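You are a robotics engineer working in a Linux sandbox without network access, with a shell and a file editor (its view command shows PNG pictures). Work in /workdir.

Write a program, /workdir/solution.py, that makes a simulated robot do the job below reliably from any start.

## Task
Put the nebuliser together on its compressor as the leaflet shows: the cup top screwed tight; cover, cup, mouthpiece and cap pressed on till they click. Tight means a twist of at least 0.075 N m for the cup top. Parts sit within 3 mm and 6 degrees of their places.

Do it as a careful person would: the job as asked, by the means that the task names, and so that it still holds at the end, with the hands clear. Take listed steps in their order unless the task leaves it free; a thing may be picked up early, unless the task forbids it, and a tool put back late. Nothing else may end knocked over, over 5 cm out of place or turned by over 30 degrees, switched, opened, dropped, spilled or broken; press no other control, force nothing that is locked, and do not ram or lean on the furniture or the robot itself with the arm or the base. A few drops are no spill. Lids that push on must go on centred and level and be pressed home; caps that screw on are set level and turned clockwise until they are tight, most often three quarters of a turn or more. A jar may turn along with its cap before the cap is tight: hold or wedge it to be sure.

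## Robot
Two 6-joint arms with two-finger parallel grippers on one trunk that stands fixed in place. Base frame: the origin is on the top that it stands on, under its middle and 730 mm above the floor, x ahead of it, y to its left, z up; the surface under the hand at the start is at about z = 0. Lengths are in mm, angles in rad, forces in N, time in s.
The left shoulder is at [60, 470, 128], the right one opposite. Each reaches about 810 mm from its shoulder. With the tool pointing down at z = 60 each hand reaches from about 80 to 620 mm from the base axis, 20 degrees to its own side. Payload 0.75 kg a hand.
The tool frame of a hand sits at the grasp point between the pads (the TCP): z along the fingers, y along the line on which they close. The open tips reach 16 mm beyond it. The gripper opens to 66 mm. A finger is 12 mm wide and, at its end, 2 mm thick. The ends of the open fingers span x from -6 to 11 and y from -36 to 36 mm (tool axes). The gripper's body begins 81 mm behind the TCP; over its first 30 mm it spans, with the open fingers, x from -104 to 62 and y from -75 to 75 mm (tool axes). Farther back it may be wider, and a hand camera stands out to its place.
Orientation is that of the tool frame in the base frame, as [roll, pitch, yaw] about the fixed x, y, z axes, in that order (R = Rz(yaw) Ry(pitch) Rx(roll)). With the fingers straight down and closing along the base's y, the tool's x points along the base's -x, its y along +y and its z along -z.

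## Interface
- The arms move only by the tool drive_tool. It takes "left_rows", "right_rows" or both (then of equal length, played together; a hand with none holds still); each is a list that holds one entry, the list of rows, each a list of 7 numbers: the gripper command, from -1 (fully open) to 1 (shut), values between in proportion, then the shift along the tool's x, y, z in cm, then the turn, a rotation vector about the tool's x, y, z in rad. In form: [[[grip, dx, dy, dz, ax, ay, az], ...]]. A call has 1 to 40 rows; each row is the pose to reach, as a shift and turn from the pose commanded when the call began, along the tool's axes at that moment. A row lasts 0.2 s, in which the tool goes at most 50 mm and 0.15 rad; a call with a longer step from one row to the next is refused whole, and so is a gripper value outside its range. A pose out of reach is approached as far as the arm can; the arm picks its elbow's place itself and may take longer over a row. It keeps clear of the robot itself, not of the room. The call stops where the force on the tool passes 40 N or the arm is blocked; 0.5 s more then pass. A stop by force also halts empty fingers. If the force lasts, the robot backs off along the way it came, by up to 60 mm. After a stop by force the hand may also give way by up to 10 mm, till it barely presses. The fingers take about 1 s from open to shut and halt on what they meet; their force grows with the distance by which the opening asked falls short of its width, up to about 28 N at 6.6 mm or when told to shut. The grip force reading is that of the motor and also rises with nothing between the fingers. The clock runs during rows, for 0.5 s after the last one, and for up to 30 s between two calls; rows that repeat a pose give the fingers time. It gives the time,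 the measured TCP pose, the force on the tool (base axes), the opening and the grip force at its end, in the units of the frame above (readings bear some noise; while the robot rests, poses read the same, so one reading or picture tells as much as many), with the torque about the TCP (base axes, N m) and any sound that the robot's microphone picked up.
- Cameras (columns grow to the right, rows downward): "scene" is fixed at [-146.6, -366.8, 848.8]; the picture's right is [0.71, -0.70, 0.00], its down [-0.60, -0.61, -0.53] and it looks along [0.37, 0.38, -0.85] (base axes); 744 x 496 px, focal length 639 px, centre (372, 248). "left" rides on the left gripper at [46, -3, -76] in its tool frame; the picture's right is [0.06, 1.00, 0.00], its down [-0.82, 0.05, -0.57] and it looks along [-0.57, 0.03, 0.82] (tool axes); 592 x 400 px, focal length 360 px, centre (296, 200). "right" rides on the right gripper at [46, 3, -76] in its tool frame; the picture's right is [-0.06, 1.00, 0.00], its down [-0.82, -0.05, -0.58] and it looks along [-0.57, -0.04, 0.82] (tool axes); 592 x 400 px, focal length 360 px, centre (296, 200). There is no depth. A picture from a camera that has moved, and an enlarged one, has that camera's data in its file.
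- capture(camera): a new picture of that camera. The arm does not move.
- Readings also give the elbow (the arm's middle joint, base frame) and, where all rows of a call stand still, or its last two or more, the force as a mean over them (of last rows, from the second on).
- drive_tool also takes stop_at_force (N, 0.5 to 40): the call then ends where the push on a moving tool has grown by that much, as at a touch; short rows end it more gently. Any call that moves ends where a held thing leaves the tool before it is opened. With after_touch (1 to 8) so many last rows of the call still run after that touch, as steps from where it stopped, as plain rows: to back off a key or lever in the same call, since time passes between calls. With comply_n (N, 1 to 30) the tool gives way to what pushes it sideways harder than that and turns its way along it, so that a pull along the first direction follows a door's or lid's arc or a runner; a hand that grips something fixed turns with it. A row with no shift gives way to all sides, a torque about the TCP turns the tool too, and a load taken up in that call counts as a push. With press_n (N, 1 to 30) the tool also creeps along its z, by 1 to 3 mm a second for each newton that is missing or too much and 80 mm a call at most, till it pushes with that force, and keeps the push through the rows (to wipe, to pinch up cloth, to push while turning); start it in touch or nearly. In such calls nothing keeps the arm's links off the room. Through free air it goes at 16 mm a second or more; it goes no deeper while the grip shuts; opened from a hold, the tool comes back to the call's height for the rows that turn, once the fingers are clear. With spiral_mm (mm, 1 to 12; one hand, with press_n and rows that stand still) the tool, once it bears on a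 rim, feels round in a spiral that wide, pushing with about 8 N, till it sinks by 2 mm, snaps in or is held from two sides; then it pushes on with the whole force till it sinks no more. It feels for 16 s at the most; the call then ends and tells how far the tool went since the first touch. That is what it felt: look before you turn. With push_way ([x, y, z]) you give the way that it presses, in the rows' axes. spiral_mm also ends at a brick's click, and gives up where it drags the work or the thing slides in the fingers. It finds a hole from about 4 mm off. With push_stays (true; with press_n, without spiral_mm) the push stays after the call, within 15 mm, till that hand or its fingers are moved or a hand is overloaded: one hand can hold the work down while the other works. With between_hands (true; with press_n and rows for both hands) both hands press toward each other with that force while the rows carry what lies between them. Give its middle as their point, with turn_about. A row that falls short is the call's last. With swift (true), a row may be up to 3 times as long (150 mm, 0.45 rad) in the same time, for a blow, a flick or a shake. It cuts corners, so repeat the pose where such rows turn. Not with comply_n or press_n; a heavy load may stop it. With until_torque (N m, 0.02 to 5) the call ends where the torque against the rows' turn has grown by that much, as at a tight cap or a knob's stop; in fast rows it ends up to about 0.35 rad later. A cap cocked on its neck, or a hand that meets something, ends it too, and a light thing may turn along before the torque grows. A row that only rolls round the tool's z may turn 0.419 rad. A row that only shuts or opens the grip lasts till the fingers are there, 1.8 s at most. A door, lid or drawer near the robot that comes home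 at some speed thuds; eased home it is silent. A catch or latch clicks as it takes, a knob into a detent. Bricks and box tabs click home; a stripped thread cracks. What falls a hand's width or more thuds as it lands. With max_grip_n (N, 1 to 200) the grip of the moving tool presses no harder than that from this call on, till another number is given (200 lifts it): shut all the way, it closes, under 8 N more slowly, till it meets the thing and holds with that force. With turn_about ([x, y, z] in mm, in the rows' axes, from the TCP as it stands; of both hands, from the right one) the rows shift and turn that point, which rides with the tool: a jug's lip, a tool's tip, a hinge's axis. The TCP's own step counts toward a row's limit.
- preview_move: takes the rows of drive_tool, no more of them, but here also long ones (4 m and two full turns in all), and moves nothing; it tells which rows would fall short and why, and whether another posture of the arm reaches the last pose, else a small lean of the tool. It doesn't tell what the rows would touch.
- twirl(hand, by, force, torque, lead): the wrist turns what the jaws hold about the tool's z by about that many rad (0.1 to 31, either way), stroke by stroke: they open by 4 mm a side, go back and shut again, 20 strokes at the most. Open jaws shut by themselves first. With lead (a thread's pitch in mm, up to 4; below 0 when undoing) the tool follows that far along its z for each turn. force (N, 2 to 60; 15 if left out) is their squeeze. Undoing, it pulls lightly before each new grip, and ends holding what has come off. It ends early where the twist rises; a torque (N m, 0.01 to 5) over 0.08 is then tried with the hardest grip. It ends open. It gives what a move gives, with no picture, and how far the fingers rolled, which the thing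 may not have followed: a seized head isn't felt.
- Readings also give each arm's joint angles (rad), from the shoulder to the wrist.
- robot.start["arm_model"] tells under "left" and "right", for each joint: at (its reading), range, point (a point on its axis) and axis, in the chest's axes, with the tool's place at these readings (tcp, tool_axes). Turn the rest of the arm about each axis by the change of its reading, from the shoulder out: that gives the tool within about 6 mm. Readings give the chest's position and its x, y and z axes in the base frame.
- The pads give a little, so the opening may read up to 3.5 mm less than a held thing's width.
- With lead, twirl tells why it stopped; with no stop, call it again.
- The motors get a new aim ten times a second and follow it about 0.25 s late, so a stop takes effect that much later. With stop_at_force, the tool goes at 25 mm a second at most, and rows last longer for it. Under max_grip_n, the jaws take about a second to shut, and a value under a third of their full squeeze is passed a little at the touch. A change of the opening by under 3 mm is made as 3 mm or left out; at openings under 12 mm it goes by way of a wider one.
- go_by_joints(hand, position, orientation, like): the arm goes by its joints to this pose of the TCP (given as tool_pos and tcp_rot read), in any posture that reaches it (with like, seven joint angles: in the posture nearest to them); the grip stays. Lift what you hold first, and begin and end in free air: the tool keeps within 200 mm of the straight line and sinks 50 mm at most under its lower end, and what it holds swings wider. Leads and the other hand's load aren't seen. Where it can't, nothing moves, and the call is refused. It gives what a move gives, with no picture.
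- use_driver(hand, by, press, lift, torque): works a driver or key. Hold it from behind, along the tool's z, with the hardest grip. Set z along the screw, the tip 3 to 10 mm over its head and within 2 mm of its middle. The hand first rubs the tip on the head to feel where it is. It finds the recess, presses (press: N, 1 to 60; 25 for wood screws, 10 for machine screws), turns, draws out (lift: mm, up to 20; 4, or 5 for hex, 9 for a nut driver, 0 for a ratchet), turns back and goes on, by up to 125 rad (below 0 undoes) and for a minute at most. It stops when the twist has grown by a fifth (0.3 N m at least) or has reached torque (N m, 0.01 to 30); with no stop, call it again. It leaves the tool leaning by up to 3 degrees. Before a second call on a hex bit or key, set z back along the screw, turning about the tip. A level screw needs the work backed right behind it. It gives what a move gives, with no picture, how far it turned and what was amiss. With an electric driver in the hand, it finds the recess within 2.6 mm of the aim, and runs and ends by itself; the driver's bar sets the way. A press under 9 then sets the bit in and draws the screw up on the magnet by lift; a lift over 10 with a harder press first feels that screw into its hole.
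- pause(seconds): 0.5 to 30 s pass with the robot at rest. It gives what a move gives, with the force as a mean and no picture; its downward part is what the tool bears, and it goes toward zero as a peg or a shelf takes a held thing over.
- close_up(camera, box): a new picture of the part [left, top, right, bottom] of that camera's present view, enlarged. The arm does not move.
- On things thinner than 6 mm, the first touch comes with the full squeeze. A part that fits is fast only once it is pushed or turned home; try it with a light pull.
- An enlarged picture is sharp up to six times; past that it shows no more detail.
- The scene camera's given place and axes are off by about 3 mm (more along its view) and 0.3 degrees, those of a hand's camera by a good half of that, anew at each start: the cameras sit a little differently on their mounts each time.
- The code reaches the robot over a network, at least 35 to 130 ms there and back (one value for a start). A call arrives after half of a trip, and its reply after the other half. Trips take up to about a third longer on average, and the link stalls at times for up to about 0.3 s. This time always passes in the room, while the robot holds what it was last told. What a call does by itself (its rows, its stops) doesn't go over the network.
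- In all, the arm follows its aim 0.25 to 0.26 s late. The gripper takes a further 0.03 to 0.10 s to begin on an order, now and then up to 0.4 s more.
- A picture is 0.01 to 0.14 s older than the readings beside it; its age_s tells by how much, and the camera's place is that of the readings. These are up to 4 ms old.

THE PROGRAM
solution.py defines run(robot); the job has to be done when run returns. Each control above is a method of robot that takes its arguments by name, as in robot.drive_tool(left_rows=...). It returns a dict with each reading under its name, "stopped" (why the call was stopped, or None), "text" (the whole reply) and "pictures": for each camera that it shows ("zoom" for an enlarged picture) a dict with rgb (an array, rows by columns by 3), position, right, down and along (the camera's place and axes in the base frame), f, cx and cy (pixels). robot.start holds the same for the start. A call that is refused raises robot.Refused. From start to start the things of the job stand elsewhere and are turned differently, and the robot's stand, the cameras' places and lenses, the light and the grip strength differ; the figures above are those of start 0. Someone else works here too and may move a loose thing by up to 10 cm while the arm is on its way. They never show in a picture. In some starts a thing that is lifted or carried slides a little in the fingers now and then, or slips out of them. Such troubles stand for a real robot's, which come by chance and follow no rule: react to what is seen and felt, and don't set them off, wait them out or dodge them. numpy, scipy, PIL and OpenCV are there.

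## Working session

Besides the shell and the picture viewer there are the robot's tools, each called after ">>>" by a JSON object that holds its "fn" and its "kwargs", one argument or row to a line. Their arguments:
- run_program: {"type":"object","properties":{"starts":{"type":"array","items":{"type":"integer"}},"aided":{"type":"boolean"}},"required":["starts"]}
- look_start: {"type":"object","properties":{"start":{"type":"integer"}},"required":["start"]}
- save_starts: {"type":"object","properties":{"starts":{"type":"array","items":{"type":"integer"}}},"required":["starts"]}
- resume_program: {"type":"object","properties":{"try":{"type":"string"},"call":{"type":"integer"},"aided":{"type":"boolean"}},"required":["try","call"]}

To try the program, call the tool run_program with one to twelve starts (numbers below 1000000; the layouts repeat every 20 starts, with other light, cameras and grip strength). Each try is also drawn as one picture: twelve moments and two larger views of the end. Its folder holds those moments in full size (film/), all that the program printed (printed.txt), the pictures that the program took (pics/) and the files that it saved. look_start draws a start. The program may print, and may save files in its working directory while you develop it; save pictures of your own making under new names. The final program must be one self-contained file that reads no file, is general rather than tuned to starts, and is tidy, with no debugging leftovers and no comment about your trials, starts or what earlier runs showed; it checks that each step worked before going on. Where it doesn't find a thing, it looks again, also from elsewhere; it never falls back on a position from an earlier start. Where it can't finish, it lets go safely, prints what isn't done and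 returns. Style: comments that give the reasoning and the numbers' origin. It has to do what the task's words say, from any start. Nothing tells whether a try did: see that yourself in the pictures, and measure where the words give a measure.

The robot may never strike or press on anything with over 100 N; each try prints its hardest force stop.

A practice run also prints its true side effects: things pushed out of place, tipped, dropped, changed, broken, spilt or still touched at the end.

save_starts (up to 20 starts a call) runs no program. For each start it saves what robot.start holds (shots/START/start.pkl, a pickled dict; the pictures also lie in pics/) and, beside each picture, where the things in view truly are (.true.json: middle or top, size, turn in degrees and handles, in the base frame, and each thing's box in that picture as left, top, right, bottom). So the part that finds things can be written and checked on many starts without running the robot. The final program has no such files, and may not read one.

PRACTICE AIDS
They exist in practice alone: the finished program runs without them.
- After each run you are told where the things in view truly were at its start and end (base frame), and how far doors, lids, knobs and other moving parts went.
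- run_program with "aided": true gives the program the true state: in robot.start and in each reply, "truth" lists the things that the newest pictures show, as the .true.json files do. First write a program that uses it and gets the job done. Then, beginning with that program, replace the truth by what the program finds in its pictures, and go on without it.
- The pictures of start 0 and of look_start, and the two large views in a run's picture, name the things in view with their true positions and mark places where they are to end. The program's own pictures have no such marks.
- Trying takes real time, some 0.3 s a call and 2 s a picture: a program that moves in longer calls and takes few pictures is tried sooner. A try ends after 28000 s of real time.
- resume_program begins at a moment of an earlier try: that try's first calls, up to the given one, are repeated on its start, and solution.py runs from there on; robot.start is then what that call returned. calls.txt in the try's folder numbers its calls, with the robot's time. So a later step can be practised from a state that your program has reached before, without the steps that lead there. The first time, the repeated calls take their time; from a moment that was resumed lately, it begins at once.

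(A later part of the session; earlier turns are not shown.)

View /workdir/pics/m.png

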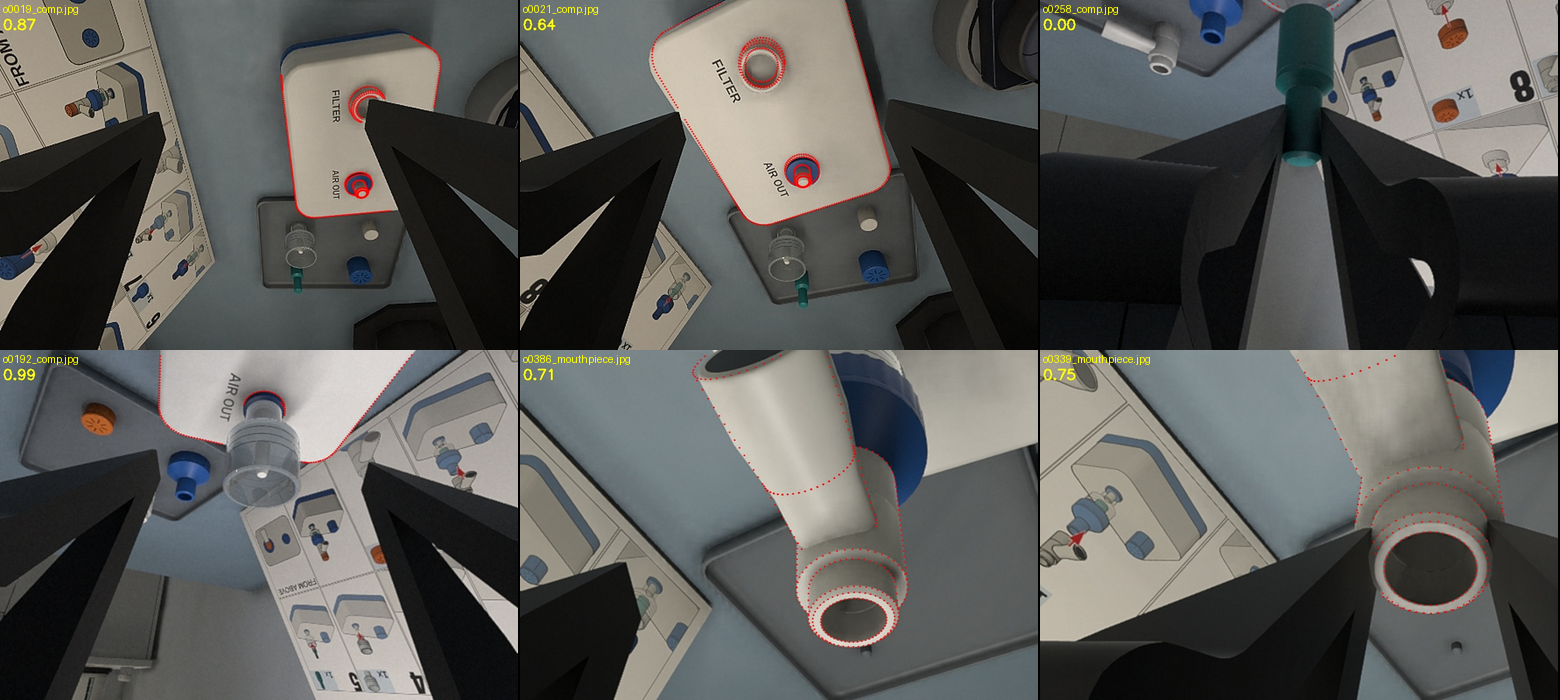

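```bash
cd /workdir && ls && cat build.sh && cat src/10_geometry.py src/20_things.py
```

```text
build.sh
dev
mont.py
o0000_comp.jpg
pics
runs
shots
solution.py
src
start0
#!/bin/bash
cd /workdir; cat src/[0-9]*.py "$@" > solution.py; python3 -c "import solution"
"""Assemble the nebuliser on its compressor, in the order of the leaflet.

The arms are soft and their readings are off by degrees, while the fits leave
about a millimetre.  So the hand cameras do the measuring: wire models of the
things are fitted to the edges in the pictures.  Each arm first calibrates
itself on the compressor; then each part is found, picked up, measured in the
fingers, lined up over its seat, pushed or screwed home, and inspected.

Lengths are in mm, angles in rad, forces in N.  A pose is a 4 x 4 matrix.
"""
from collections import namedtuple
from dataclasses import dataclass
from itertools import groupby, product

import cv2
import numpy as np
from numpy.linalg import inv, norm
from scipy.optimize import least_squares
from scipy.spatial import ConvexHull
from scipy.spatial.transform import Rotation

DEG = np.pi / 180


class Trouble(Exception):
    """A step has not worked; the message says what was seen or felt."""


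# ----------------------------------------------------------------- geometry

def pose(rotation=None, position=(0, 0, 0)):
    matrix = np.eye(4)
    if rotation is not None:
        matrix[:3, :3] = rotation
    matrix[:3, 3] = position
    return matrix


def shifted(x=0.0, y=0.0, z=0.0):
    return pose(position=(x, y, z))


def turned(x=0.0, y=0.0, z=0.0):
    """The pose that turns by the rotation vector (x, y, z)."""
    return pose(cv2.Rodrigues(np.array([x, y, z], float))[0])


def turn_of(matrix):
    return Rotation.from_matrix(matrix[:3, :3]).as_rotvec()


def heading_of(matrix):
    return np.arctan2(matrix[1, 0], matrix[0, 0])


def tilt_of(matrix):
    return np.arccos(np.clip(matrix[2, 2], -1, 1))


def wrapped(angle):
    return (angle + np.pi) % (2 * np.pi) - np.pi


def carried(matrix, points):
    return np.asarray(points, float) @ matrix[:3, :3].T + matrix[:3, 3]


def difference(goal, now):
    """The shift and the turn (base axes) that lead from now to goal."""
    return np.r_[goal[:3, 3] - now[:3, 3], turn_of(goal @ inv(now))]


def steps(reach, step):
    return np.arange(-reach, reach + step / 2, step)


# -------------------------------------------------------------- wire models

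def circle(radius, z, x=0.0, y=0.0):
    angles = np.linspace(0, 2 * np.pi, 48, endpoint=False)
    return np.c_[x + radius * np.cos(angles), y + radius * np.sin(angles), np.full(48, z)]


def lathed(*profile, x=0.0, y=0.0):
    """The corners of a round body with the given (radius, height) profile."""
    return np.vstack([circle(radius, z, x, y) for radius, z in profile])


class Shape:
    """Convex bodies and further visible rings, cut into short bits of edge.

    Each bit knows the normals of the two faces that meet in it, which tell
    whether it is an outline or a crease as seen from a given place.
    """

    BIT = 2.0                    # length of a bit
    CREASE = np.cos(25 * DEG)    # flatter folds only stand for a smooth surface

    def __init__(self, bodies, rings=(), above=-np.inf):
        self.solids = []
        edges = []
        for corners in bodies:
            hull = ConvexHull(corners)
            self.solids.append(np.unique(hull.equations.round(5), axis=0))
            normals = hull.equations[:, :3]
            for face, corner in product(range(len(normals)), range(3)):
                other = hull.neighbors[face, corner]
                if other > face and normals[face] @ normals[other] < 0.99999:
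                    ends = hull.points[np.delete(hull.simplices[face], corner)]
                    edges.append((*ends, normals[face], normals[other]))
        for ring in rings:       # opposite normals: an outline from everywhere
            edges += [(a, b, (0, 0, 1), (0, 0, -1)) for a, b in zip(ring, np.roll(ring, 1, 0))]
        bits = []
        for a, b, one, other in edges:
            count = max(1, round(norm(b - a) / self.BIT))
            bits += [(a + (b - a) * (k + 0.5) / count, (b - a) / count, one, other)
                     for k in range(count)]
        self.bits = np.array([bit for bit in bits if bit[0][2] > above])

    @classmethod
    def joined(cls, *placed):
        """One shape out of several (shape, pose) pairs."""
        whole = cls([])
        whole.solids = [planes @ inv(at) for shape, at in placed for planes in shape.solids]
        whole.bits = np.vstack([shape.bits @ at[:3, :3].T + np.outer([1, 0, 0, 0], at[:3, 3])
                                for shape, at in placed])
        return whole

    def hides(self, points, eye, margin=-0.08):
        """Which points lie behind the bodies, these grown by margin."""
        hidden = np.zeros(len(points), bool)
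        for planes in self.solids:
            start = points @ planes[:, :3].T + planes[:, 3] - margin
            slope = planes[:, :3] @ eye + planes[:, 3] - margin - start
            crossing = -start / np.where(slope == 0, 1e-9, slope)
            enters = np.where(slope < 0, crossing, 0).max(1, initial=0)
            leaves = np.where(slope >= 0, crossing, 1).min(1, initial=1)
            hidden |= enters < leaves
        return hidden

    def edges(self, eye):
        """The middles and spans of the bits that show from eye."""
        middle, span, one, other = self.bits.transpose(1, 0, 2)
        front_one = ((eye - middle) * one).sum(1) > 0
        front_other = ((eye - middle) * other).sum(1) > 0
        shows = (front_one != front_other) | (front_one & ((one * other).sum(1) < self.CREASE))
        shows[shows] = ~self.hides(middle[shows], eye)
        return middle[shows], span[shows]


# ---------------------------------------------------------------- the things
# All dimensions are measured on enlarged pictures.  A thing's frame has its
# origin in the middle of its foot, with z up.  The compressor's x runs from
# the filter socket toward the air outlet; its labelled front faces -y.

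SOCKET = dict(x=-44.8, y=4.9)
OUTLET = dict(x=39.9, y=0.0)
DECK = 80.0          # height of the compressor's top
CORNER = (63.6, 43.6)    # centre of a rounded corner of the housing
TRAY = 4.0           # height of a tray's floor


def housing():
    """168 x 128 mm, with corners of radius 20.4 and a top edge of radius 5."""
    quarter = np.linspace(0, np.pi / 2, 9)
    profile = [(20.4, 20.0)] + [(15.4 + 5 * np.cos(a), DECK - 5 + 5 * np.sin(a)) for a in quarter]
    return np.array([(sx * (CORNER[0] + r * np.cos(a)), sy * (CORNER[1] + r * np.sin(a)), z)
                     for (r, z), a, sx, sy in product(profile, quarter, (-1, 1), (-1, 1))])


def spout_section(out, half_width, half_height):
    """An oval of the mouthpiece's spout, which points along -y."""
    ring = circle(1.0, 0.0)
    return np.c_[half_width * ring[:, 0], np.full(len(ring), -out), 29 + half_height * ring[:, 1]]


COMPRESSOR = Shape([housing(),
                    lathed((14, 80), (14, 90.8), (12.8, 92), **SOCKET),
                    lathed((13, 80), (13, 84), **OUTLET),
                    lathed((6, 84), (6, 96.5), (4.5, 98), **OUTLET)],
                   rings=[circle(10, 92, **SOCKET)], above=30)

# The finger on the tool's +y side with the gripper shut: blade and knuckle.
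FINGER = np.array([[(x, y, 16) for x in (-2.5, 7.5) for y in (0, 2)]
                   + [(x, y, -38) for x in (-22, 19) for y in (4.5, 24)],
                   [(x, y, -43) for x in (-24, 25) for y in (5, 26)]
                   + [(x, y, -62) for x in (-30, 35) for y in (6, 26)]], float)


def fingers(gap):
    return Shape([(body + (0, gap / 2, 0)) * (1, side, 1) for body in FINGER for side in (1, -1)])


# The last 20 mm of that finger, more exactly, with the gripper wide open.
BLADE = np.array([(x, y, 16) for x in (-1.8, 8.1) for y in (32.7, 34.7)]
                 + [(x, y, -4) for x in (-8.3, 12.2) for y in (34.4, 42.7)])
FINGERTIPS = Shape([BLADE, BLADE * (1, -1, 1)], above=-3)


@dataclass(eq=False)
class Part:
    name: str
    shape: Shape
    colour: str
    height: float
    radius: float         # at its widest
    grip_height: float    # where the fingertips take it
    grip_width: float
    seat: np.ndarray      # its place in the compressor's frame
    meets: float          # this far over the seat its foot meets its counterpart
    fit: str              # "loose", "click" or "screw"
    press_gap: float = 0.0    # opened so far, the fingertips can bear on its top
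    round: bool = True


FILTER = Part(
    "air filter", Shape([lathed((8.5, 0), (9.5, 1), (9.5, 21), (8.5, 22))]),
    "white", 22, 9.5, 16, 19, shifted(**SOCKET, z=80), 12, "loose")
COVER = Part(
    "filter cover", Shape([lathed((16.9, 0), (17, 26), (16, 27))]),
    "blue", 27, 17, 15, 34, shifted(**SOCKET, z=80), 12, "click", 14)
CUP = Part(
    "cup", Shape([lathed((11, 0), (11, 17)), lathed((11, 17), (21, 24), (21, 56))],
                 rings=[circle(18.5, 56)] + [circle(21, mark) for mark in (30, 35, 40)]),
    "clear", 56, 21, 42, 42, shifted(**OUTLET, z=84), 14, "click", 37.5)
BAFFLE = Part(
    "baffle", Shape([lathed((9.5, 0), (9.5, 24), (6, 27)), lathed((6, 27), (6, 48.5), (4.5, 50))]),
    "teal", 50, 9.5, 40, 12, shifted(**OUTLET, z=109), 21, "loose")
CUP_TOP = Part(
    "cup top", Shape([lathed((24.4, 0), (24.5, 15), (11, 26)),
                      lathed((11, 26), (11, 44.8), (9.8, 46))], rings=[circle(8, 46)]),
    "blue", 46, 24.5, 7, 49, shifted(**OUTLET, z=128), 12, "screw")
MOUTHPIECE = Part(
    "mouthpiece", Shape([lathed((14, 0), (14, 40)), lathed((11, 40), (11, 49), (10, 50)),
                         np.r_[spout_section(10, 10, 9), spout_section(30, 11, 8)],
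                         np.r_[spout_section(30, 11, 8), spout_section(58, 13, 7.5)]],
                        rings=[circle(8, 50)]),
    "white", 50, 14, 45, 22, shifted(**OUTLET, z=156), 18, "click", 16, round=False)
CAP = Part(
    "valve cap", Shape([lathed((14, 0), (14, 14), (13, 15))]),
    "orange", 15, 14, 7, 28, shifted(**OUTLET, z=196), 10, "click", 13)

LEAFLET_ORDER = (FILTER, COVER, CUP, BAFFLE, CUP_TOP, MOUTHPIECE, CAP)
TRAYS = {"left": (FILTER, COVER, CUP, BAFFLE), "right": (CUP_TOP, MOUTHPIECE, CAP)}
```

```bash
cd /workdir && cat src/30_vision.py
```

```text
# -------------------------------------------------------------------- vision

class View:
    """A picture, the pose of its camera, and what stands in its way.

    screens are (shape, pose) pairs; edges behind them are not looked for.
    """

    def __init__(self, picture, camera, screens=()):
        self.camera, self.screens = camera, list(screens)
        self.f = picture["f"]
        self.centre = np.array([picture["cx"], picture["cy"]]) - 0.5    # as array indices
        self.image = cv2.GaussianBlur(picture["rgb"].astype(np.float32), (0, 0), 0.8)
        self.size = np.array(self.image.shape[1::-1])
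        # Most of a picture is plain, so the median step in it is its grain.
        self.grain = np.median(norm(self.image[::4, 2:] - self.image[::4, :-2], axis=2)) + 0.5

    def pixels(self, points):
        local = (points - self.camera[:3, 3]) @ self.camera[:3, :3]
        return self.centre + self.f * local[..., :2] / np.maximum(local[..., 2:], 1.0)

    def ground(self, pixel, height):
        """The point at that height which shows in that pixel."""
        ray = self.camera[:3, :3] @ np.r_[(pixel - self.centre) / self.f, 1]
        return self.camera[:3, 3] + ray * (height - self.camera[2, 3]) / min(ray[2], -0.05)

    def scale(self, point):
        """Pixels per mm near a point."""
        return self.f / max((point - self.camera[:3, 3]) @ self.camera[:3, 2], 30.0)

    def shows(self, points):
        pixels = self.pixels(points)
        free = ((pixels > 3) & (pixels < self.size - 4)).all(1)
        for shape, at in self.screens:
            free &= ~shape.hides(carried(inv(at), points),
                                 carried(inv(at), self.camera[:3, 3]), margin=1.0)
        return free

    def edges(self, shape, at):
        """The bits of a shape at that pose which show, in the shape's frame."""
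        middle, span = shape.edges(carried(inv(at), self.camera[:3, 3]))
        free = self.shows(carried(at, middle))
        return middle[free], span[free]

    def across(self, at, middle, span):
        """The bits' unit normals and lengths in the picture."""
        along = (self.pixels(carried(at, middle + span / 2))
                 - self.pixels(carried(at, middle - span / 2)))
        length = norm(along, axis=1) + 1e-9
        return along[:, ::-1] * (1, -1) / length[:, None], length

    def directions(self, blur):
        """The direction of the edges near each pixel, as a doubled angle.

        Edges well above the grain all count alike, whatever the light.
        """
        smooth = cv2.GaussianBlur(self.image, (0, 0), max(blur / 2, 0.3))
        dx, dy = (cv2.Sobel(smooth, -1, k, 1 - k, scale=0.25) for k in (1, 0))
        xx, yy, xy = (dx * dx).sum(2), (dy * dy).sum(2), (dx * dy).sum(2)
        faint = (6 + 2 * self.grain) / max(blur / 2, 1)
        field = np.dstack([xx - yy, 2 * xy]) / (xx + yy + faint ** 2)[..., None]
        return cv2.GaussianBlur(field.astype(np.float32), (0, 0), blur / 2)

    def nearest_edges(self, pixels, normals, reach):
        """How far along each normal the likeliest edge lies, and if there is one."""
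        offsets = steps(np.ceil(reach) + 2, 0.5)
        line = pixels[:, None] + normals[:, None] * offsets[:, None]
        sideways = (normals[:, ::-1] * (1, -1))[:, None]
        colours = sum(sampled(self.image, line + k * sideways) for k in (-2, 0, 2)) / 3
        rise = norm(colours[:, 4:] - colours[:, :-4], axis=2)
        before, here, after = rise[:, :-2], rise[:, 1:-1], rise[:, 2:]
        offsets = offsets[3:-3]
        peak = (here >= before) & (here > after) & (here > 2 + 1.8 * self.grain)
        merit = peak * np.sqrt(here) * np.exp(-(offsets / reach) ** 2)
        best = np.arange(len(pixels)), merit.argmax(1)
        bend = np.minimum(before[best] - 2 * here[best] + after[best], -1e-6)
        between = np.clip(0.25 * (before[best] - after[best]) / bend, -0.5, 0.5)
        return offsets[best[1]] + between, peak[best]

    def coloured(self, colour):
        """How much each pixel has a part's colour, from 0 to 1.

        The dyed parts are far more saturated than the bluish table, and the
        white ones are brighter than the table and the trays.
        """
        red, green, blue = (self.image + 4).transpose(2, 0, 1)
        if colour == "blue":
            degree = np.minimum((1 - red / blue - 0.33) / 0.15, (1 - green / blue - 0.18) / 0.1)
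        elif colour == "teal":
            degree = np.minimum((1 - red / green - 0.3) / 0.1, (green / blue - 0.82) / 0.08)
        elif colour == "orange":
            degree = (1 - blue / red - 0.3) / 0.15
        else:
            darkest, lightest = self.image.min(2) + 4, self.image.max(2) + 4
            degree = (darkest / lightest - 0.62) / 0.1
            if colour == "white":
                around = cv2.medianBlur(np.minimum(darkest, 255).astype(np.uint8), 101)
                degree = np.minimum(degree, (darkest / (around + 1.0) - 1.05) / 0.2)
        return np.clip(degree, 0, 1).astype(np.float32)


def sampled(image, pixels):
    pixels = pixels.astype(np.float32)
    return cv2.remap(image, pixels[..., 0], pixels[..., 1], cv2.INTER_LINEAR,
                     borderMode=cv2.BORDER_REPLICATE)


def scan(view, field, shape, guess, poses):
    """How well the shape's edges lie on the picture's, for poses near guess."""
    middle, span = view.edges(shape, guess)
    if len(middle) < 15:
        return np.zeros(len(poses))
    thin = slice(None, None, 1 + len(middle) // 200)
    middle, span = middle[thin], span[thin]
    normals, length = view.across(guess, middle, span)
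    wanted = np.c_[normals[:, 0] ** 2 - normals[:, 1] ** 2, 2 * normals.prod(1)]
    points = middle @ poses[:, :3, :3].transpose(0, 2, 1) + poses[:, None, :3, 3]
    return (sampled(field, view.pixels(points)) * wanted).sum(2) @ length / length.sum()


Fit = namedtuple("Fit", "pose support")     # support: share of the edges that were found


def fit(views, shape, guess, reach, expected, slack):
    """Pull a shape's edges onto those in the views, from up to reach mm away.

    slack says how far the pose may lie from the expected one: standard
    deviations of a shift along, then a turn about, the shape's own axes.
    """
    at, support = guess, 0.0
    for window in np.r_[np.geomspace(reach, 0.35, 6), 0.35]:
        slopes, misses, weights, widths, total = [], [], [], [], 0.0
        for view in views:
            middle, span = view.edges(shape, at)
            if len(middle) < 10:
                continue
            points = carried(at, middle)
            scale = view.scale(points.mean(0))
            pixels = view.pixels(points)
            normals, length = view.across(at, middle, span)
            width = max(window * scale, 1.5)
            offset, found = view.nearest_edges(pixels, normals, width)
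            # How a bit moves across itself in the picture when the shape moves.
            pull = np.stack([((view.pixels(points + 0.01 * axis) - pixels) * normals).sum(1)
                             for axis in at[:3, :3].T], 1) / 0.01
            weight = np.minimum(length / scale / Shape.BIT, 1)
            total += weight.sum()
            # An edge is known to 0.7 px, the model's dimensions to 0.15 mm.
            doubt = np.hypot(0.7, 0.15 * scale)
            slopes.append(np.c_[pull, np.cross(middle, pull)][found] / doubt)
            misses.append(offset[found] / doubt)
            weights.append(weight[found])
            widths.append(np.full(found.sum(), width / doubt))
        if total < 8:
            return Fit(at, 0.0)
        slope, miss, weight, width = map(np.concatenate, (slopes, misses, weights, widths))
        back = difference(inv(at) @ expected, np.eye(4))
        firmness = np.diag(1 / np.square(slack))
        move = np.zeros(6)
        for _ in range(5):       # reweighting: stray edges lose their say
            say = slope.T * weight / (1 + (3 * (miss - slope @ move) / width) ** 2)
            move = np.linalg.solve(say @ slope + firmness, say @ miss + firmness @ back)
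        support = weight[abs(miss - slope @ move) < 0.7 * width].sum() / total
        at = at @ shifted(*move[:3]) @ turned(*move[3:])
    return Fit(at, support)


def find_compressor(view, shape):
    """The compressor's pose, or None; the camera's may be off by 6 degrees.

    Its top is sought as a bright oblong in a plan of the table.  The edges
    of shape then give the exact pose, and tell which end is which.
    """
    cell = 4.0
    x, y = np.meshgrid(250 + steps(320, cell), steps(360, cell))
    plan = np.dstack([x, y, np.full(x.shape, DECK - 2)])
    known = view.shows(plan.reshape(-1, 3)).reshape(x.shape).astype(np.uint8)
    light = np.log(sampled(view.image.min(2), view.pixels(plan)) + 20)
    # Every clear step in brightness counts alike.  Summed over an area, the
    # convergence of these steps tells how much of its border leads up to it.
    rise = np.array(np.gradient(cv2.GaussianBlur(light, (0, 0), 1.0)))
    rise *= cv2.erode(known, np.ones((5, 5))) / (norm(rise, axis=0) + 0.08)
    inflow = -np.gradient(rise[0], axis=0) - np.gradient(rise[1], axis=1)
    around = np.dstack(np.meshgrid(steps(104, cell), steps(104, cell)))
    headings = np.arange(0, 180, 4) * DEG
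    merit = []
    for heading in headings:
        out = norm(np.maximum(abs(around @ turned(z=heading)[:2, :2]) - CORNER, 0), axis=2)
        merit.append(cv2.filter2D(inflow, -1, 1.0 * (out < 20), borderType=cv2.BORDER_CONSTANT))
    merit = np.array(merit)
    best = Fit(None, 0.55)
    for _ in range(5):
        turn, row, column = np.unravel_index(merit.argmax(), merit.shape)
        merit[:, norm(plan - plan[row, column], axis=2) < 40] = -np.inf
        for heading in headings[turn] + np.array([0, np.pi]):
            guess = shifted(*plan[row, column, :2]) @ turned(z=heading)
            if not view.shows(carried(guess, [(-45, 0, DECK), (40, 0, DECK)])).all():
                continue         # without socket and outlet the ends look alike
            slack = [30, 30, 30, 0.1, 0.1, 0.1]
            rough = fit([view], shape, guess, 10, guess, slack)
            found = fit([view], shape, rough.pose, 5, guess, slack)
            if found.support > best.support:
                best = found
        if best.support > 0.7:
            break
    return best.pose


def likeness(view, tint, part, at):
    """From 0 to 1: at this pose the part's colour fills its outline, and ends there."""
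    eye = carried(inv(at), view.camera[:3, 3])
    middle = part.shape.bits[:, 0].mean(0)
    across = np.linalg.svd((eye - middle)[None])[2][1:]
    plane = middle + np.array(list(product(steps(50, 3), repeat=2))) @ across
    behind = eye + 2 * (plane - eye)
    behind = behind[view.shows(carried(at, plane))]
    inside, near, far = (part.shape.hides(behind, eye, margin) for margin in (-0.5, 2, 7))
    if not inside.any() or not (far & ~near).any():
        return 0.0
    tints = sampled(tint, view.pixels(carried(at, behind))[None])[0]
    return tints[inside].mean() - (part.colour != "clear") * tints[far & ~near].mean()


def find_part(view, part, around, reach):
    """The likeliest Fit of a part that stands within reach mm of a point, or None."""
    step, tile = 2.5, 40.0
    scale = view.scale(np.r_[around[:2], TRAY])
    field = view.directions(max(2.0, step * scale))
    tint = view.coloured(part.colour)
    haze = cv2.GaussianBlur(tint, (0, 0), 0.6 * part.radius * scale)
    grid = np.array([shifted(x, y) for x, y in product(steps(tile / 2, step), repeat=2)])
    spins = [turned(z=heading * DEG) for heading in ([0] if part.round else range(0, 360, 8))]
    trials = []
    for x, y in product(steps(tile * round(reach / tile), tile), repeat=2):
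        places = shifted(around[0] + x, around[1] + y, TRAY) @ grid
        middles = places[:, :3, 3] + (0, 0, part.height / 2)
        places = places[view.shows(middles) & (sampled(haze, view.pixels(middles)[None])[0] > 0.15)]
        for spin in spins if len(places) else []:
            merit = scan(view, field, part.shape, places.mean(0) @ spin, places @ spin)
            trials.append((merit.max(), places[merit.argmax()] @ spin))
    trials.sort(key=lambda trial: -trial[0])
    for merit, guess in trials[:8]:
        found = fit([view], part.shape, guess, step, guess, [5, 5, 1, 0.003, 0.003, 0.1])
        if merit > 0.2 and found.support > 0.55 and likeness(view, tint, part, found.pose) > 0.2:
            return found
    return None
```

```bash
cd /workdir && cat src/40_arm.py
```

```text
# ------------------------------------------------------------------ the arms

TIPS = np.array([3.0, 0.0, 15.0])    # between the fingertips, in the tool's frame
WIDE = 66.0                          # the gripper's full opening
# Torque per rad of lag, shoulder to wrist, in N mm.
STIFFNESS = np.array([43, 265, 227, 10, 37, 10]) * 1e3


def hand_at(tips, heading, lean):
    """The tool's pose with the fingers pointing down, leaning toward heading.

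    They close level and across the heading; the camera looks along it.
    """
    down = pose(np.diag([-1.0, 1.0, -1.0]))
    return shifted(*tips) @ turned(z=heading) @ down @ turned(y=-lean) @ shifted(*-TIPS)


def camera_of(picture):
    axes = np.array([picture["right"], picture["down"], picture["along"]]).T
    return pose(Rotation.from_matrix(axes).as_matrix(), picture["position"])


class Arm:
    """One arm.  Poses passed in and out are true ones, as far as calibrated.

    self.errors holds what calibrate() finds: six joint offsets, the bending
    of three links under their weight, and the camera's shift and turn.
    """

    def __init__(self, robot, side):
        self.robot, self.side = robot, side
        model = robot.start["arm_model"][side]
        chest = pose(np.transpose(robot.start["chest axes"]), robot.start["chest position"])
        self.joints = [k for k, (low, high) in enumerate(model["range"]) if high > low]
        self.axes = np.array(model["axis"])[self.joints] @ chest[:3, :3].T
        self.pivots = carried(chest, model["point"])[self.joints]
        self.rest = np.array(model["at"])[self.joints]
        self.limits = np.array(model["range"])[self.joints].T
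        tool_axes = Rotation.from_matrix(np.transpose(model["tool_axes"])).as_matrix()
        self.rest_tool = chest @ pose(tool_axes, model["tcp"])
        self.shoulder = self.pivots[1]
        self.wrist = carried(inv(self.rest_tool), self.pivots[4])     # in the tool's frame
        self.errors = np.zeros(15)
        self.opening = WIDE
        self.play = np.zeros(6)      # where each joint is in its friction band, -1 to 1
        self.heard = []
        self.read(robot.start)
        self.aim = self.reading
        # Where the fingertips show tells how the camera truly sits on its mount.
        picture = robot.start["pictures"][side]
        self.mount = inv(self.reading) @ camera_of(picture)
        tips = fit([View(picture, self.mount)], FINGERTIPS, np.eye(4), 5, np.eye(4),
                   [2, 2, 2, 1e-4, 1e-4, 1e-4])
        if tips.support > 0.45:
            self.mount = inv(tips.pose) @ self.mount

    # kinematics

    def chain(self, angles):
        """The tool's pose at these joint angles, and the Jacobian."""
        link, axes, pivots = np.eye(4), [], []
        for axis, pivot, angle in zip(self.axes, self.pivots, angles - self.rest):
            axes.append(link[:3, :3] @ axis)
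            pivots.append(carried(link, pivot))
            link = link @ shifted(*pivot) @ turned(*axis * angle) @ shifted(*-pivot)
        tool = link @ self.rest_tool
        return tool, np.c_[np.cross(axes, tool[:3, 3] - pivots), axes].T

    def unchain(self, goal, angles):
        """The joint angles near those given that bring the tool to goal."""
        for _ in range(40):
            tool, jacobian = self.chain(angles)
            change = np.linalg.lstsq(jacobian, difference(goal, tool), rcond=None)[0]
            angles = angles + change / max(1, abs(change).max() / 0.4)
            if abs(change).max() < 1e-6:
                return angles
        raise Trouble(f"a pose is out of the {self.side} arm's reach")

    def misreading(self, angles, errors):
        """By how much the true joint angles exceed those read."""
        lever = -self.chain(angles)[1][2]      # of a weight at the tool, about each joint
        upper, fore, hand = errors[6:9]
        return errors[:6] + lever * [0, upper / 400, fore / 300, hand / 200, hand / 200, 0]

    def true_tool(self, angles, errors):
        return self.chain(angles + self.misreading(angles, errors))[0]

    def true_mount(self, errors):
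        return shifted(*errors[9:12]) @ self.mount @ turned(*errors[12:])

    @property
    def tool(self):
        return self.true_tool(self.angles, self.errors)

    def stretch(self, goal):
        """The distance from the shoulder to the wrist; 606 mm is a straight arm."""
        return norm(carried(goal, self.wrist) - self.shoulder)

    def bearing(self, point):
        return np.arctan2(point[1] - self.shoulder[1], point[0] - self.shoulder[0])

    def solve(self, goal, near=None):
        """The readings at which the tool is truly at goal, elbow up."""
        if near is None:
            swing = self.bearing(carried(goal, self.wrist)) - self.bearing(self.pivots[4])
            near = self.rest.copy()
            near[0] += swing * self.axes[0, 2]
            near[5] += heading_of(inv(self.chain(near)[0]) @ goal) * self.roll_sense
            angles = wrapped(self.unchain(goal, near))
        else:
            angles = self.unchain(goal, near)
        rough = angles - self.misreading(angles, self.errors)
        return angles - self.misreading(rough, self.errors)

    @property
    def roll_sense(self):
        """1 if the last joint counts up as the tool turns about its z, else -1."""
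        return np.sign(self.axes[5] @ self.rest_tool[:3, 2])

    def reaches(self, goal, stretch=575):
        """Whether goal is well away from joint limits, a straight arm and a straight wrist."""
        if not 170 < self.stretch(goal) < stretch:
            return False
        try:
            angles = self.solve(goal)
        except Trouble:
            return False
        low, high = self.limits
        return angles[4] > 0.45 and (angles > low + 0.12).all() and (angles < high - 0.12).all()

    # moving

    def read(self, reply):
        turn = Rotation.from_euler("xyz", reply[f"{self.side}_tcp_rot"]).as_matrix()
        self.reading = pose(turn, reply[f"{self.side}_tool_pos"])
        # The pose is given more finely than the angles are.
        self.angles = self.unchain(self.reading,
                                   np.array(reply[f"{self.side}_joint angles"])[self.joints])
        self.gap = reply[f"{self.side}_finger_gap"]
        self.force = np.array(reply[f"{self.side}_force"])
        self.torque = np.array(reply[f"{self.side}_wrist_torque"])
        self.heard += [line for line in reply["text"].splitlines() if line.startswith("heard")]

    def drive(self, aims, **options):
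        """Command these poses, one a row; tells why the call stopped, if it did."""
        rows = []
        for aim in aims:
            change = inv(self.aim) @ aim
            rows.append([1 - 2 * self.opening / WIDE, *change[:3, 3] / 10, *turn_of(change)])
        reply = self.robot.drive_tool(**{f"{self.side}_rows": [np.array(rows).tolist()]}, **options)
        self.read(reply)
        stopped = reply["stopped"]
        # An overload after the last row is not reported, but the push is gone.
        if not stopped and self.reading[2, 3] - aims[-1][2, 3] > 25 and self.force[2] < 8:
            stopped = "the hand gave way under an overload"
        self.aim = self.reading if stopped else aims[-1]
        return stopped

    def grip(self, opening, **options):
        self.opening = float(np.clip(opening, 0, WIDE))
        self.drive([self.aim] * 3, **options)

    def sag_and_band(self, angles):
        """The middle and half width of the band by which each joint trails its aim.

        Measured by moving the joints to and fro; at the shoulder both grow
        with the lever of the arm's weight.
        """
        out = norm((carried(self.chain(angles)[0], self.wrist) - self.shoulder)[:2])
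        return (np.array([0, -0.044 * out, -7, 0, -1.5, 0]) / 1000,
                np.array([0, 0.025 * out, 5, 0, 0, 0]) / 1000)

    def go_by_joints(self, goal):
        """A rough move through free air, after which the commanded pose is known."""
        self.read(self.robot.go_by_joints(
            hand=self.side, position=goal[:3, 3].tolist(),
            orientation=Rotation.from_matrix(goal[:3, :3]).as_euler("xyz").tolist()))
        self.aim = goal

    def travel(self, goal, pace=30.0):
        """Go to goal in a straight line, to within a few mm, pace mm a row.

        The hand turns as the joints would, which keeps them within their limits.
        """
        start, end = self.angles, self.solve(goal)
        here, there = self.chain(start)[0][:3, 3], self.chain(end)[0][:3, 3]
        # Easing in and out makes the longest row half as long again as the mean.
        turning = sum(norm(turn_of(inv(self.chain(start + (end - start) * k / 8)[0])
                                   @ self.chain(start + (end - start) * (k + 1) / 8)[0]))
                      for k in range(8))
        count = int(1.5 * max(norm(there - here) / pace, turning / 0.12)) + 2
        extra = self.unchain(self.aim, start) - start
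        aims, before = [], start
        for share in np.arange(1, count + 1) / count:
            eased = share * share * (3 - 2 * share)
            angles = start + (end - start) * eased
            angles = self.unchain(pose(self.chain(angles)[0][:3, :3],
                                       here + (there - here) * eased), angles)
            sag, band = self.sag_and_band(angles)
            self.play = np.clip(self.play + (angles - before) / 0.002, -1, 1)
            extra += np.clip(sag + self.play * band - extra, -0.015, 0.015)
            aims.append(self.chain(angles + extra)[0])
            before = angles
        aims.append(aims[-1])
        for first in range(0, len(aims), 20):      # 20 rows stay under half a turn
            stopped = self.drive(aims[first:first + 20])
            if stopped:
                raise Trouble(stopped)

    def nudge(self, goal, push=0.0):
        """Shift the aim by what is missing to a nearby goal, and press push N harder down.

        Shoulder and elbow turn back only with a jerk, across their friction
        band, so the wrist stands in for them where little is missing.
        """
        start = self.angles
        wanted = self.solve(goal, start) - start
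        band = self.sag_and_band(start)[1]
        jacobian = self.chain(start)[1]
        free = (band == 0) | (wanted * self.play >= 0) | (abs(wanted) > 0.008)
        weighted = jacobian * np.c_[[1, 1, 0.3, 50, 50, 50]]
        missing = np.zeros(6)
        missing[free] = np.linalg.lstsq(weighted[:, free], weighted @ wanted, rcond=None)[0]
        way = np.where(free & (abs(wanted) > 0.0015), np.sign(wanted), self.play)
        change = missing + (way - self.play) * band - push * jacobian[2] / STIFFNESS
        aimed = self.unchain(self.aim, start)
        count = 1 + int(abs(missing).max() / 0.02)
        self.play = way
        return self.drive([self.chain(aimed + change - missing * k / count)[0]
                           for k in range(count - 1, -1, -1)])

    def settle(self, goal):
        """Come down to goal, with the fingertips to within about a millimetre.

        Only part of what is missing is made good each time, to average out jitter.
        """
        if carried(self.tool, TIPS)[2] - carried(goal, TIPS)[2] > 8:
            self.travel(shifted(z=5) @ goal, 12)
        for _ in range(6):
            missing = carried(goal, TIPS) - carried(self.tool, TIPS)
            if norm(missing[:2]) < 1 and abs(missing[2]) < 1:
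                break
            self.nudge(shifted(*-0.3 * missing) @ goal)

    # seeing

    def look(self, around=None):
        """A view from the hand's camera, enlarged on some points if they are given."""
        camera = self.tool @ self.true_mount(self.errors)
        if around is None:
            picture = self.robot.capture(camera=self.side)["pictures"][self.side]
        else:
            whole = View(self.robot.start["pictures"][self.side], camera)
            pixels = np.clip(whole.pixels(around), 0, whole.size)
            # Enlarging more than four times only spreads the edges' grain.
            half = whole.size / 2 * np.clip((np.ptp(pixels, axis=0) / whole.size).max(), 0.25, 1)
            middle = np.clip((pixels.min(0) + pixels.max(0)) / 2, half, whole.size - half)
            box = [int(round(edge)) for edge in (*middle - half, *middle + half)]
            picture = self.robot.close_up(camera=self.side, box=box)["pictures"]["zoom"]
        return View(picture, camera, [(fingers(self.gap), self.tool)])

    def calibrate(self, sightings):
        """Fit self.errors to (angles, compressor's pose in the camera's frame) pairs.

        The compressor stands level on the table; its pose is returned.
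        """
        # The likely sizes of the errors, after the robot's description.
        likely = np.r_[[1.5 * DEG] * 3, [3 * DEG] * 3, [0.5 * DEG] * 3, [0.5] * 3, [0.2 * DEG] * 3]
        deck = shifted(z=DECK)

        def standing(values):
            return shifted(*values[15:17]) @ turned(z=values[17])

        def misfits(values):
            errors = values[:15] * likely
            misses = [difference(self.true_tool(angles, errors) @ self.true_mount(errors)
                                 @ seen @ deck, standing(values) @ deck)
                      / np.repeat([0.3, 0.15 * DEG], 3) for angles, seen in sightings]
            return np.r_[np.ravel(misses), values[:15]]

        angles, seen = sightings[-1]
        guess = self.true_tool(angles, self.errors) @ self.true_mount(self.errors) @ seen
        best = least_squares(misfits, np.r_[self.errors / likely, guess[:2, 3], heading_of(guess)],
                             loss="soft_l1", f_scale=2.0, x_scale="jac")
        self.errors = best.x[:15] * likely
        return standing(best.x), abs(best.fun[:-15]).max()
```

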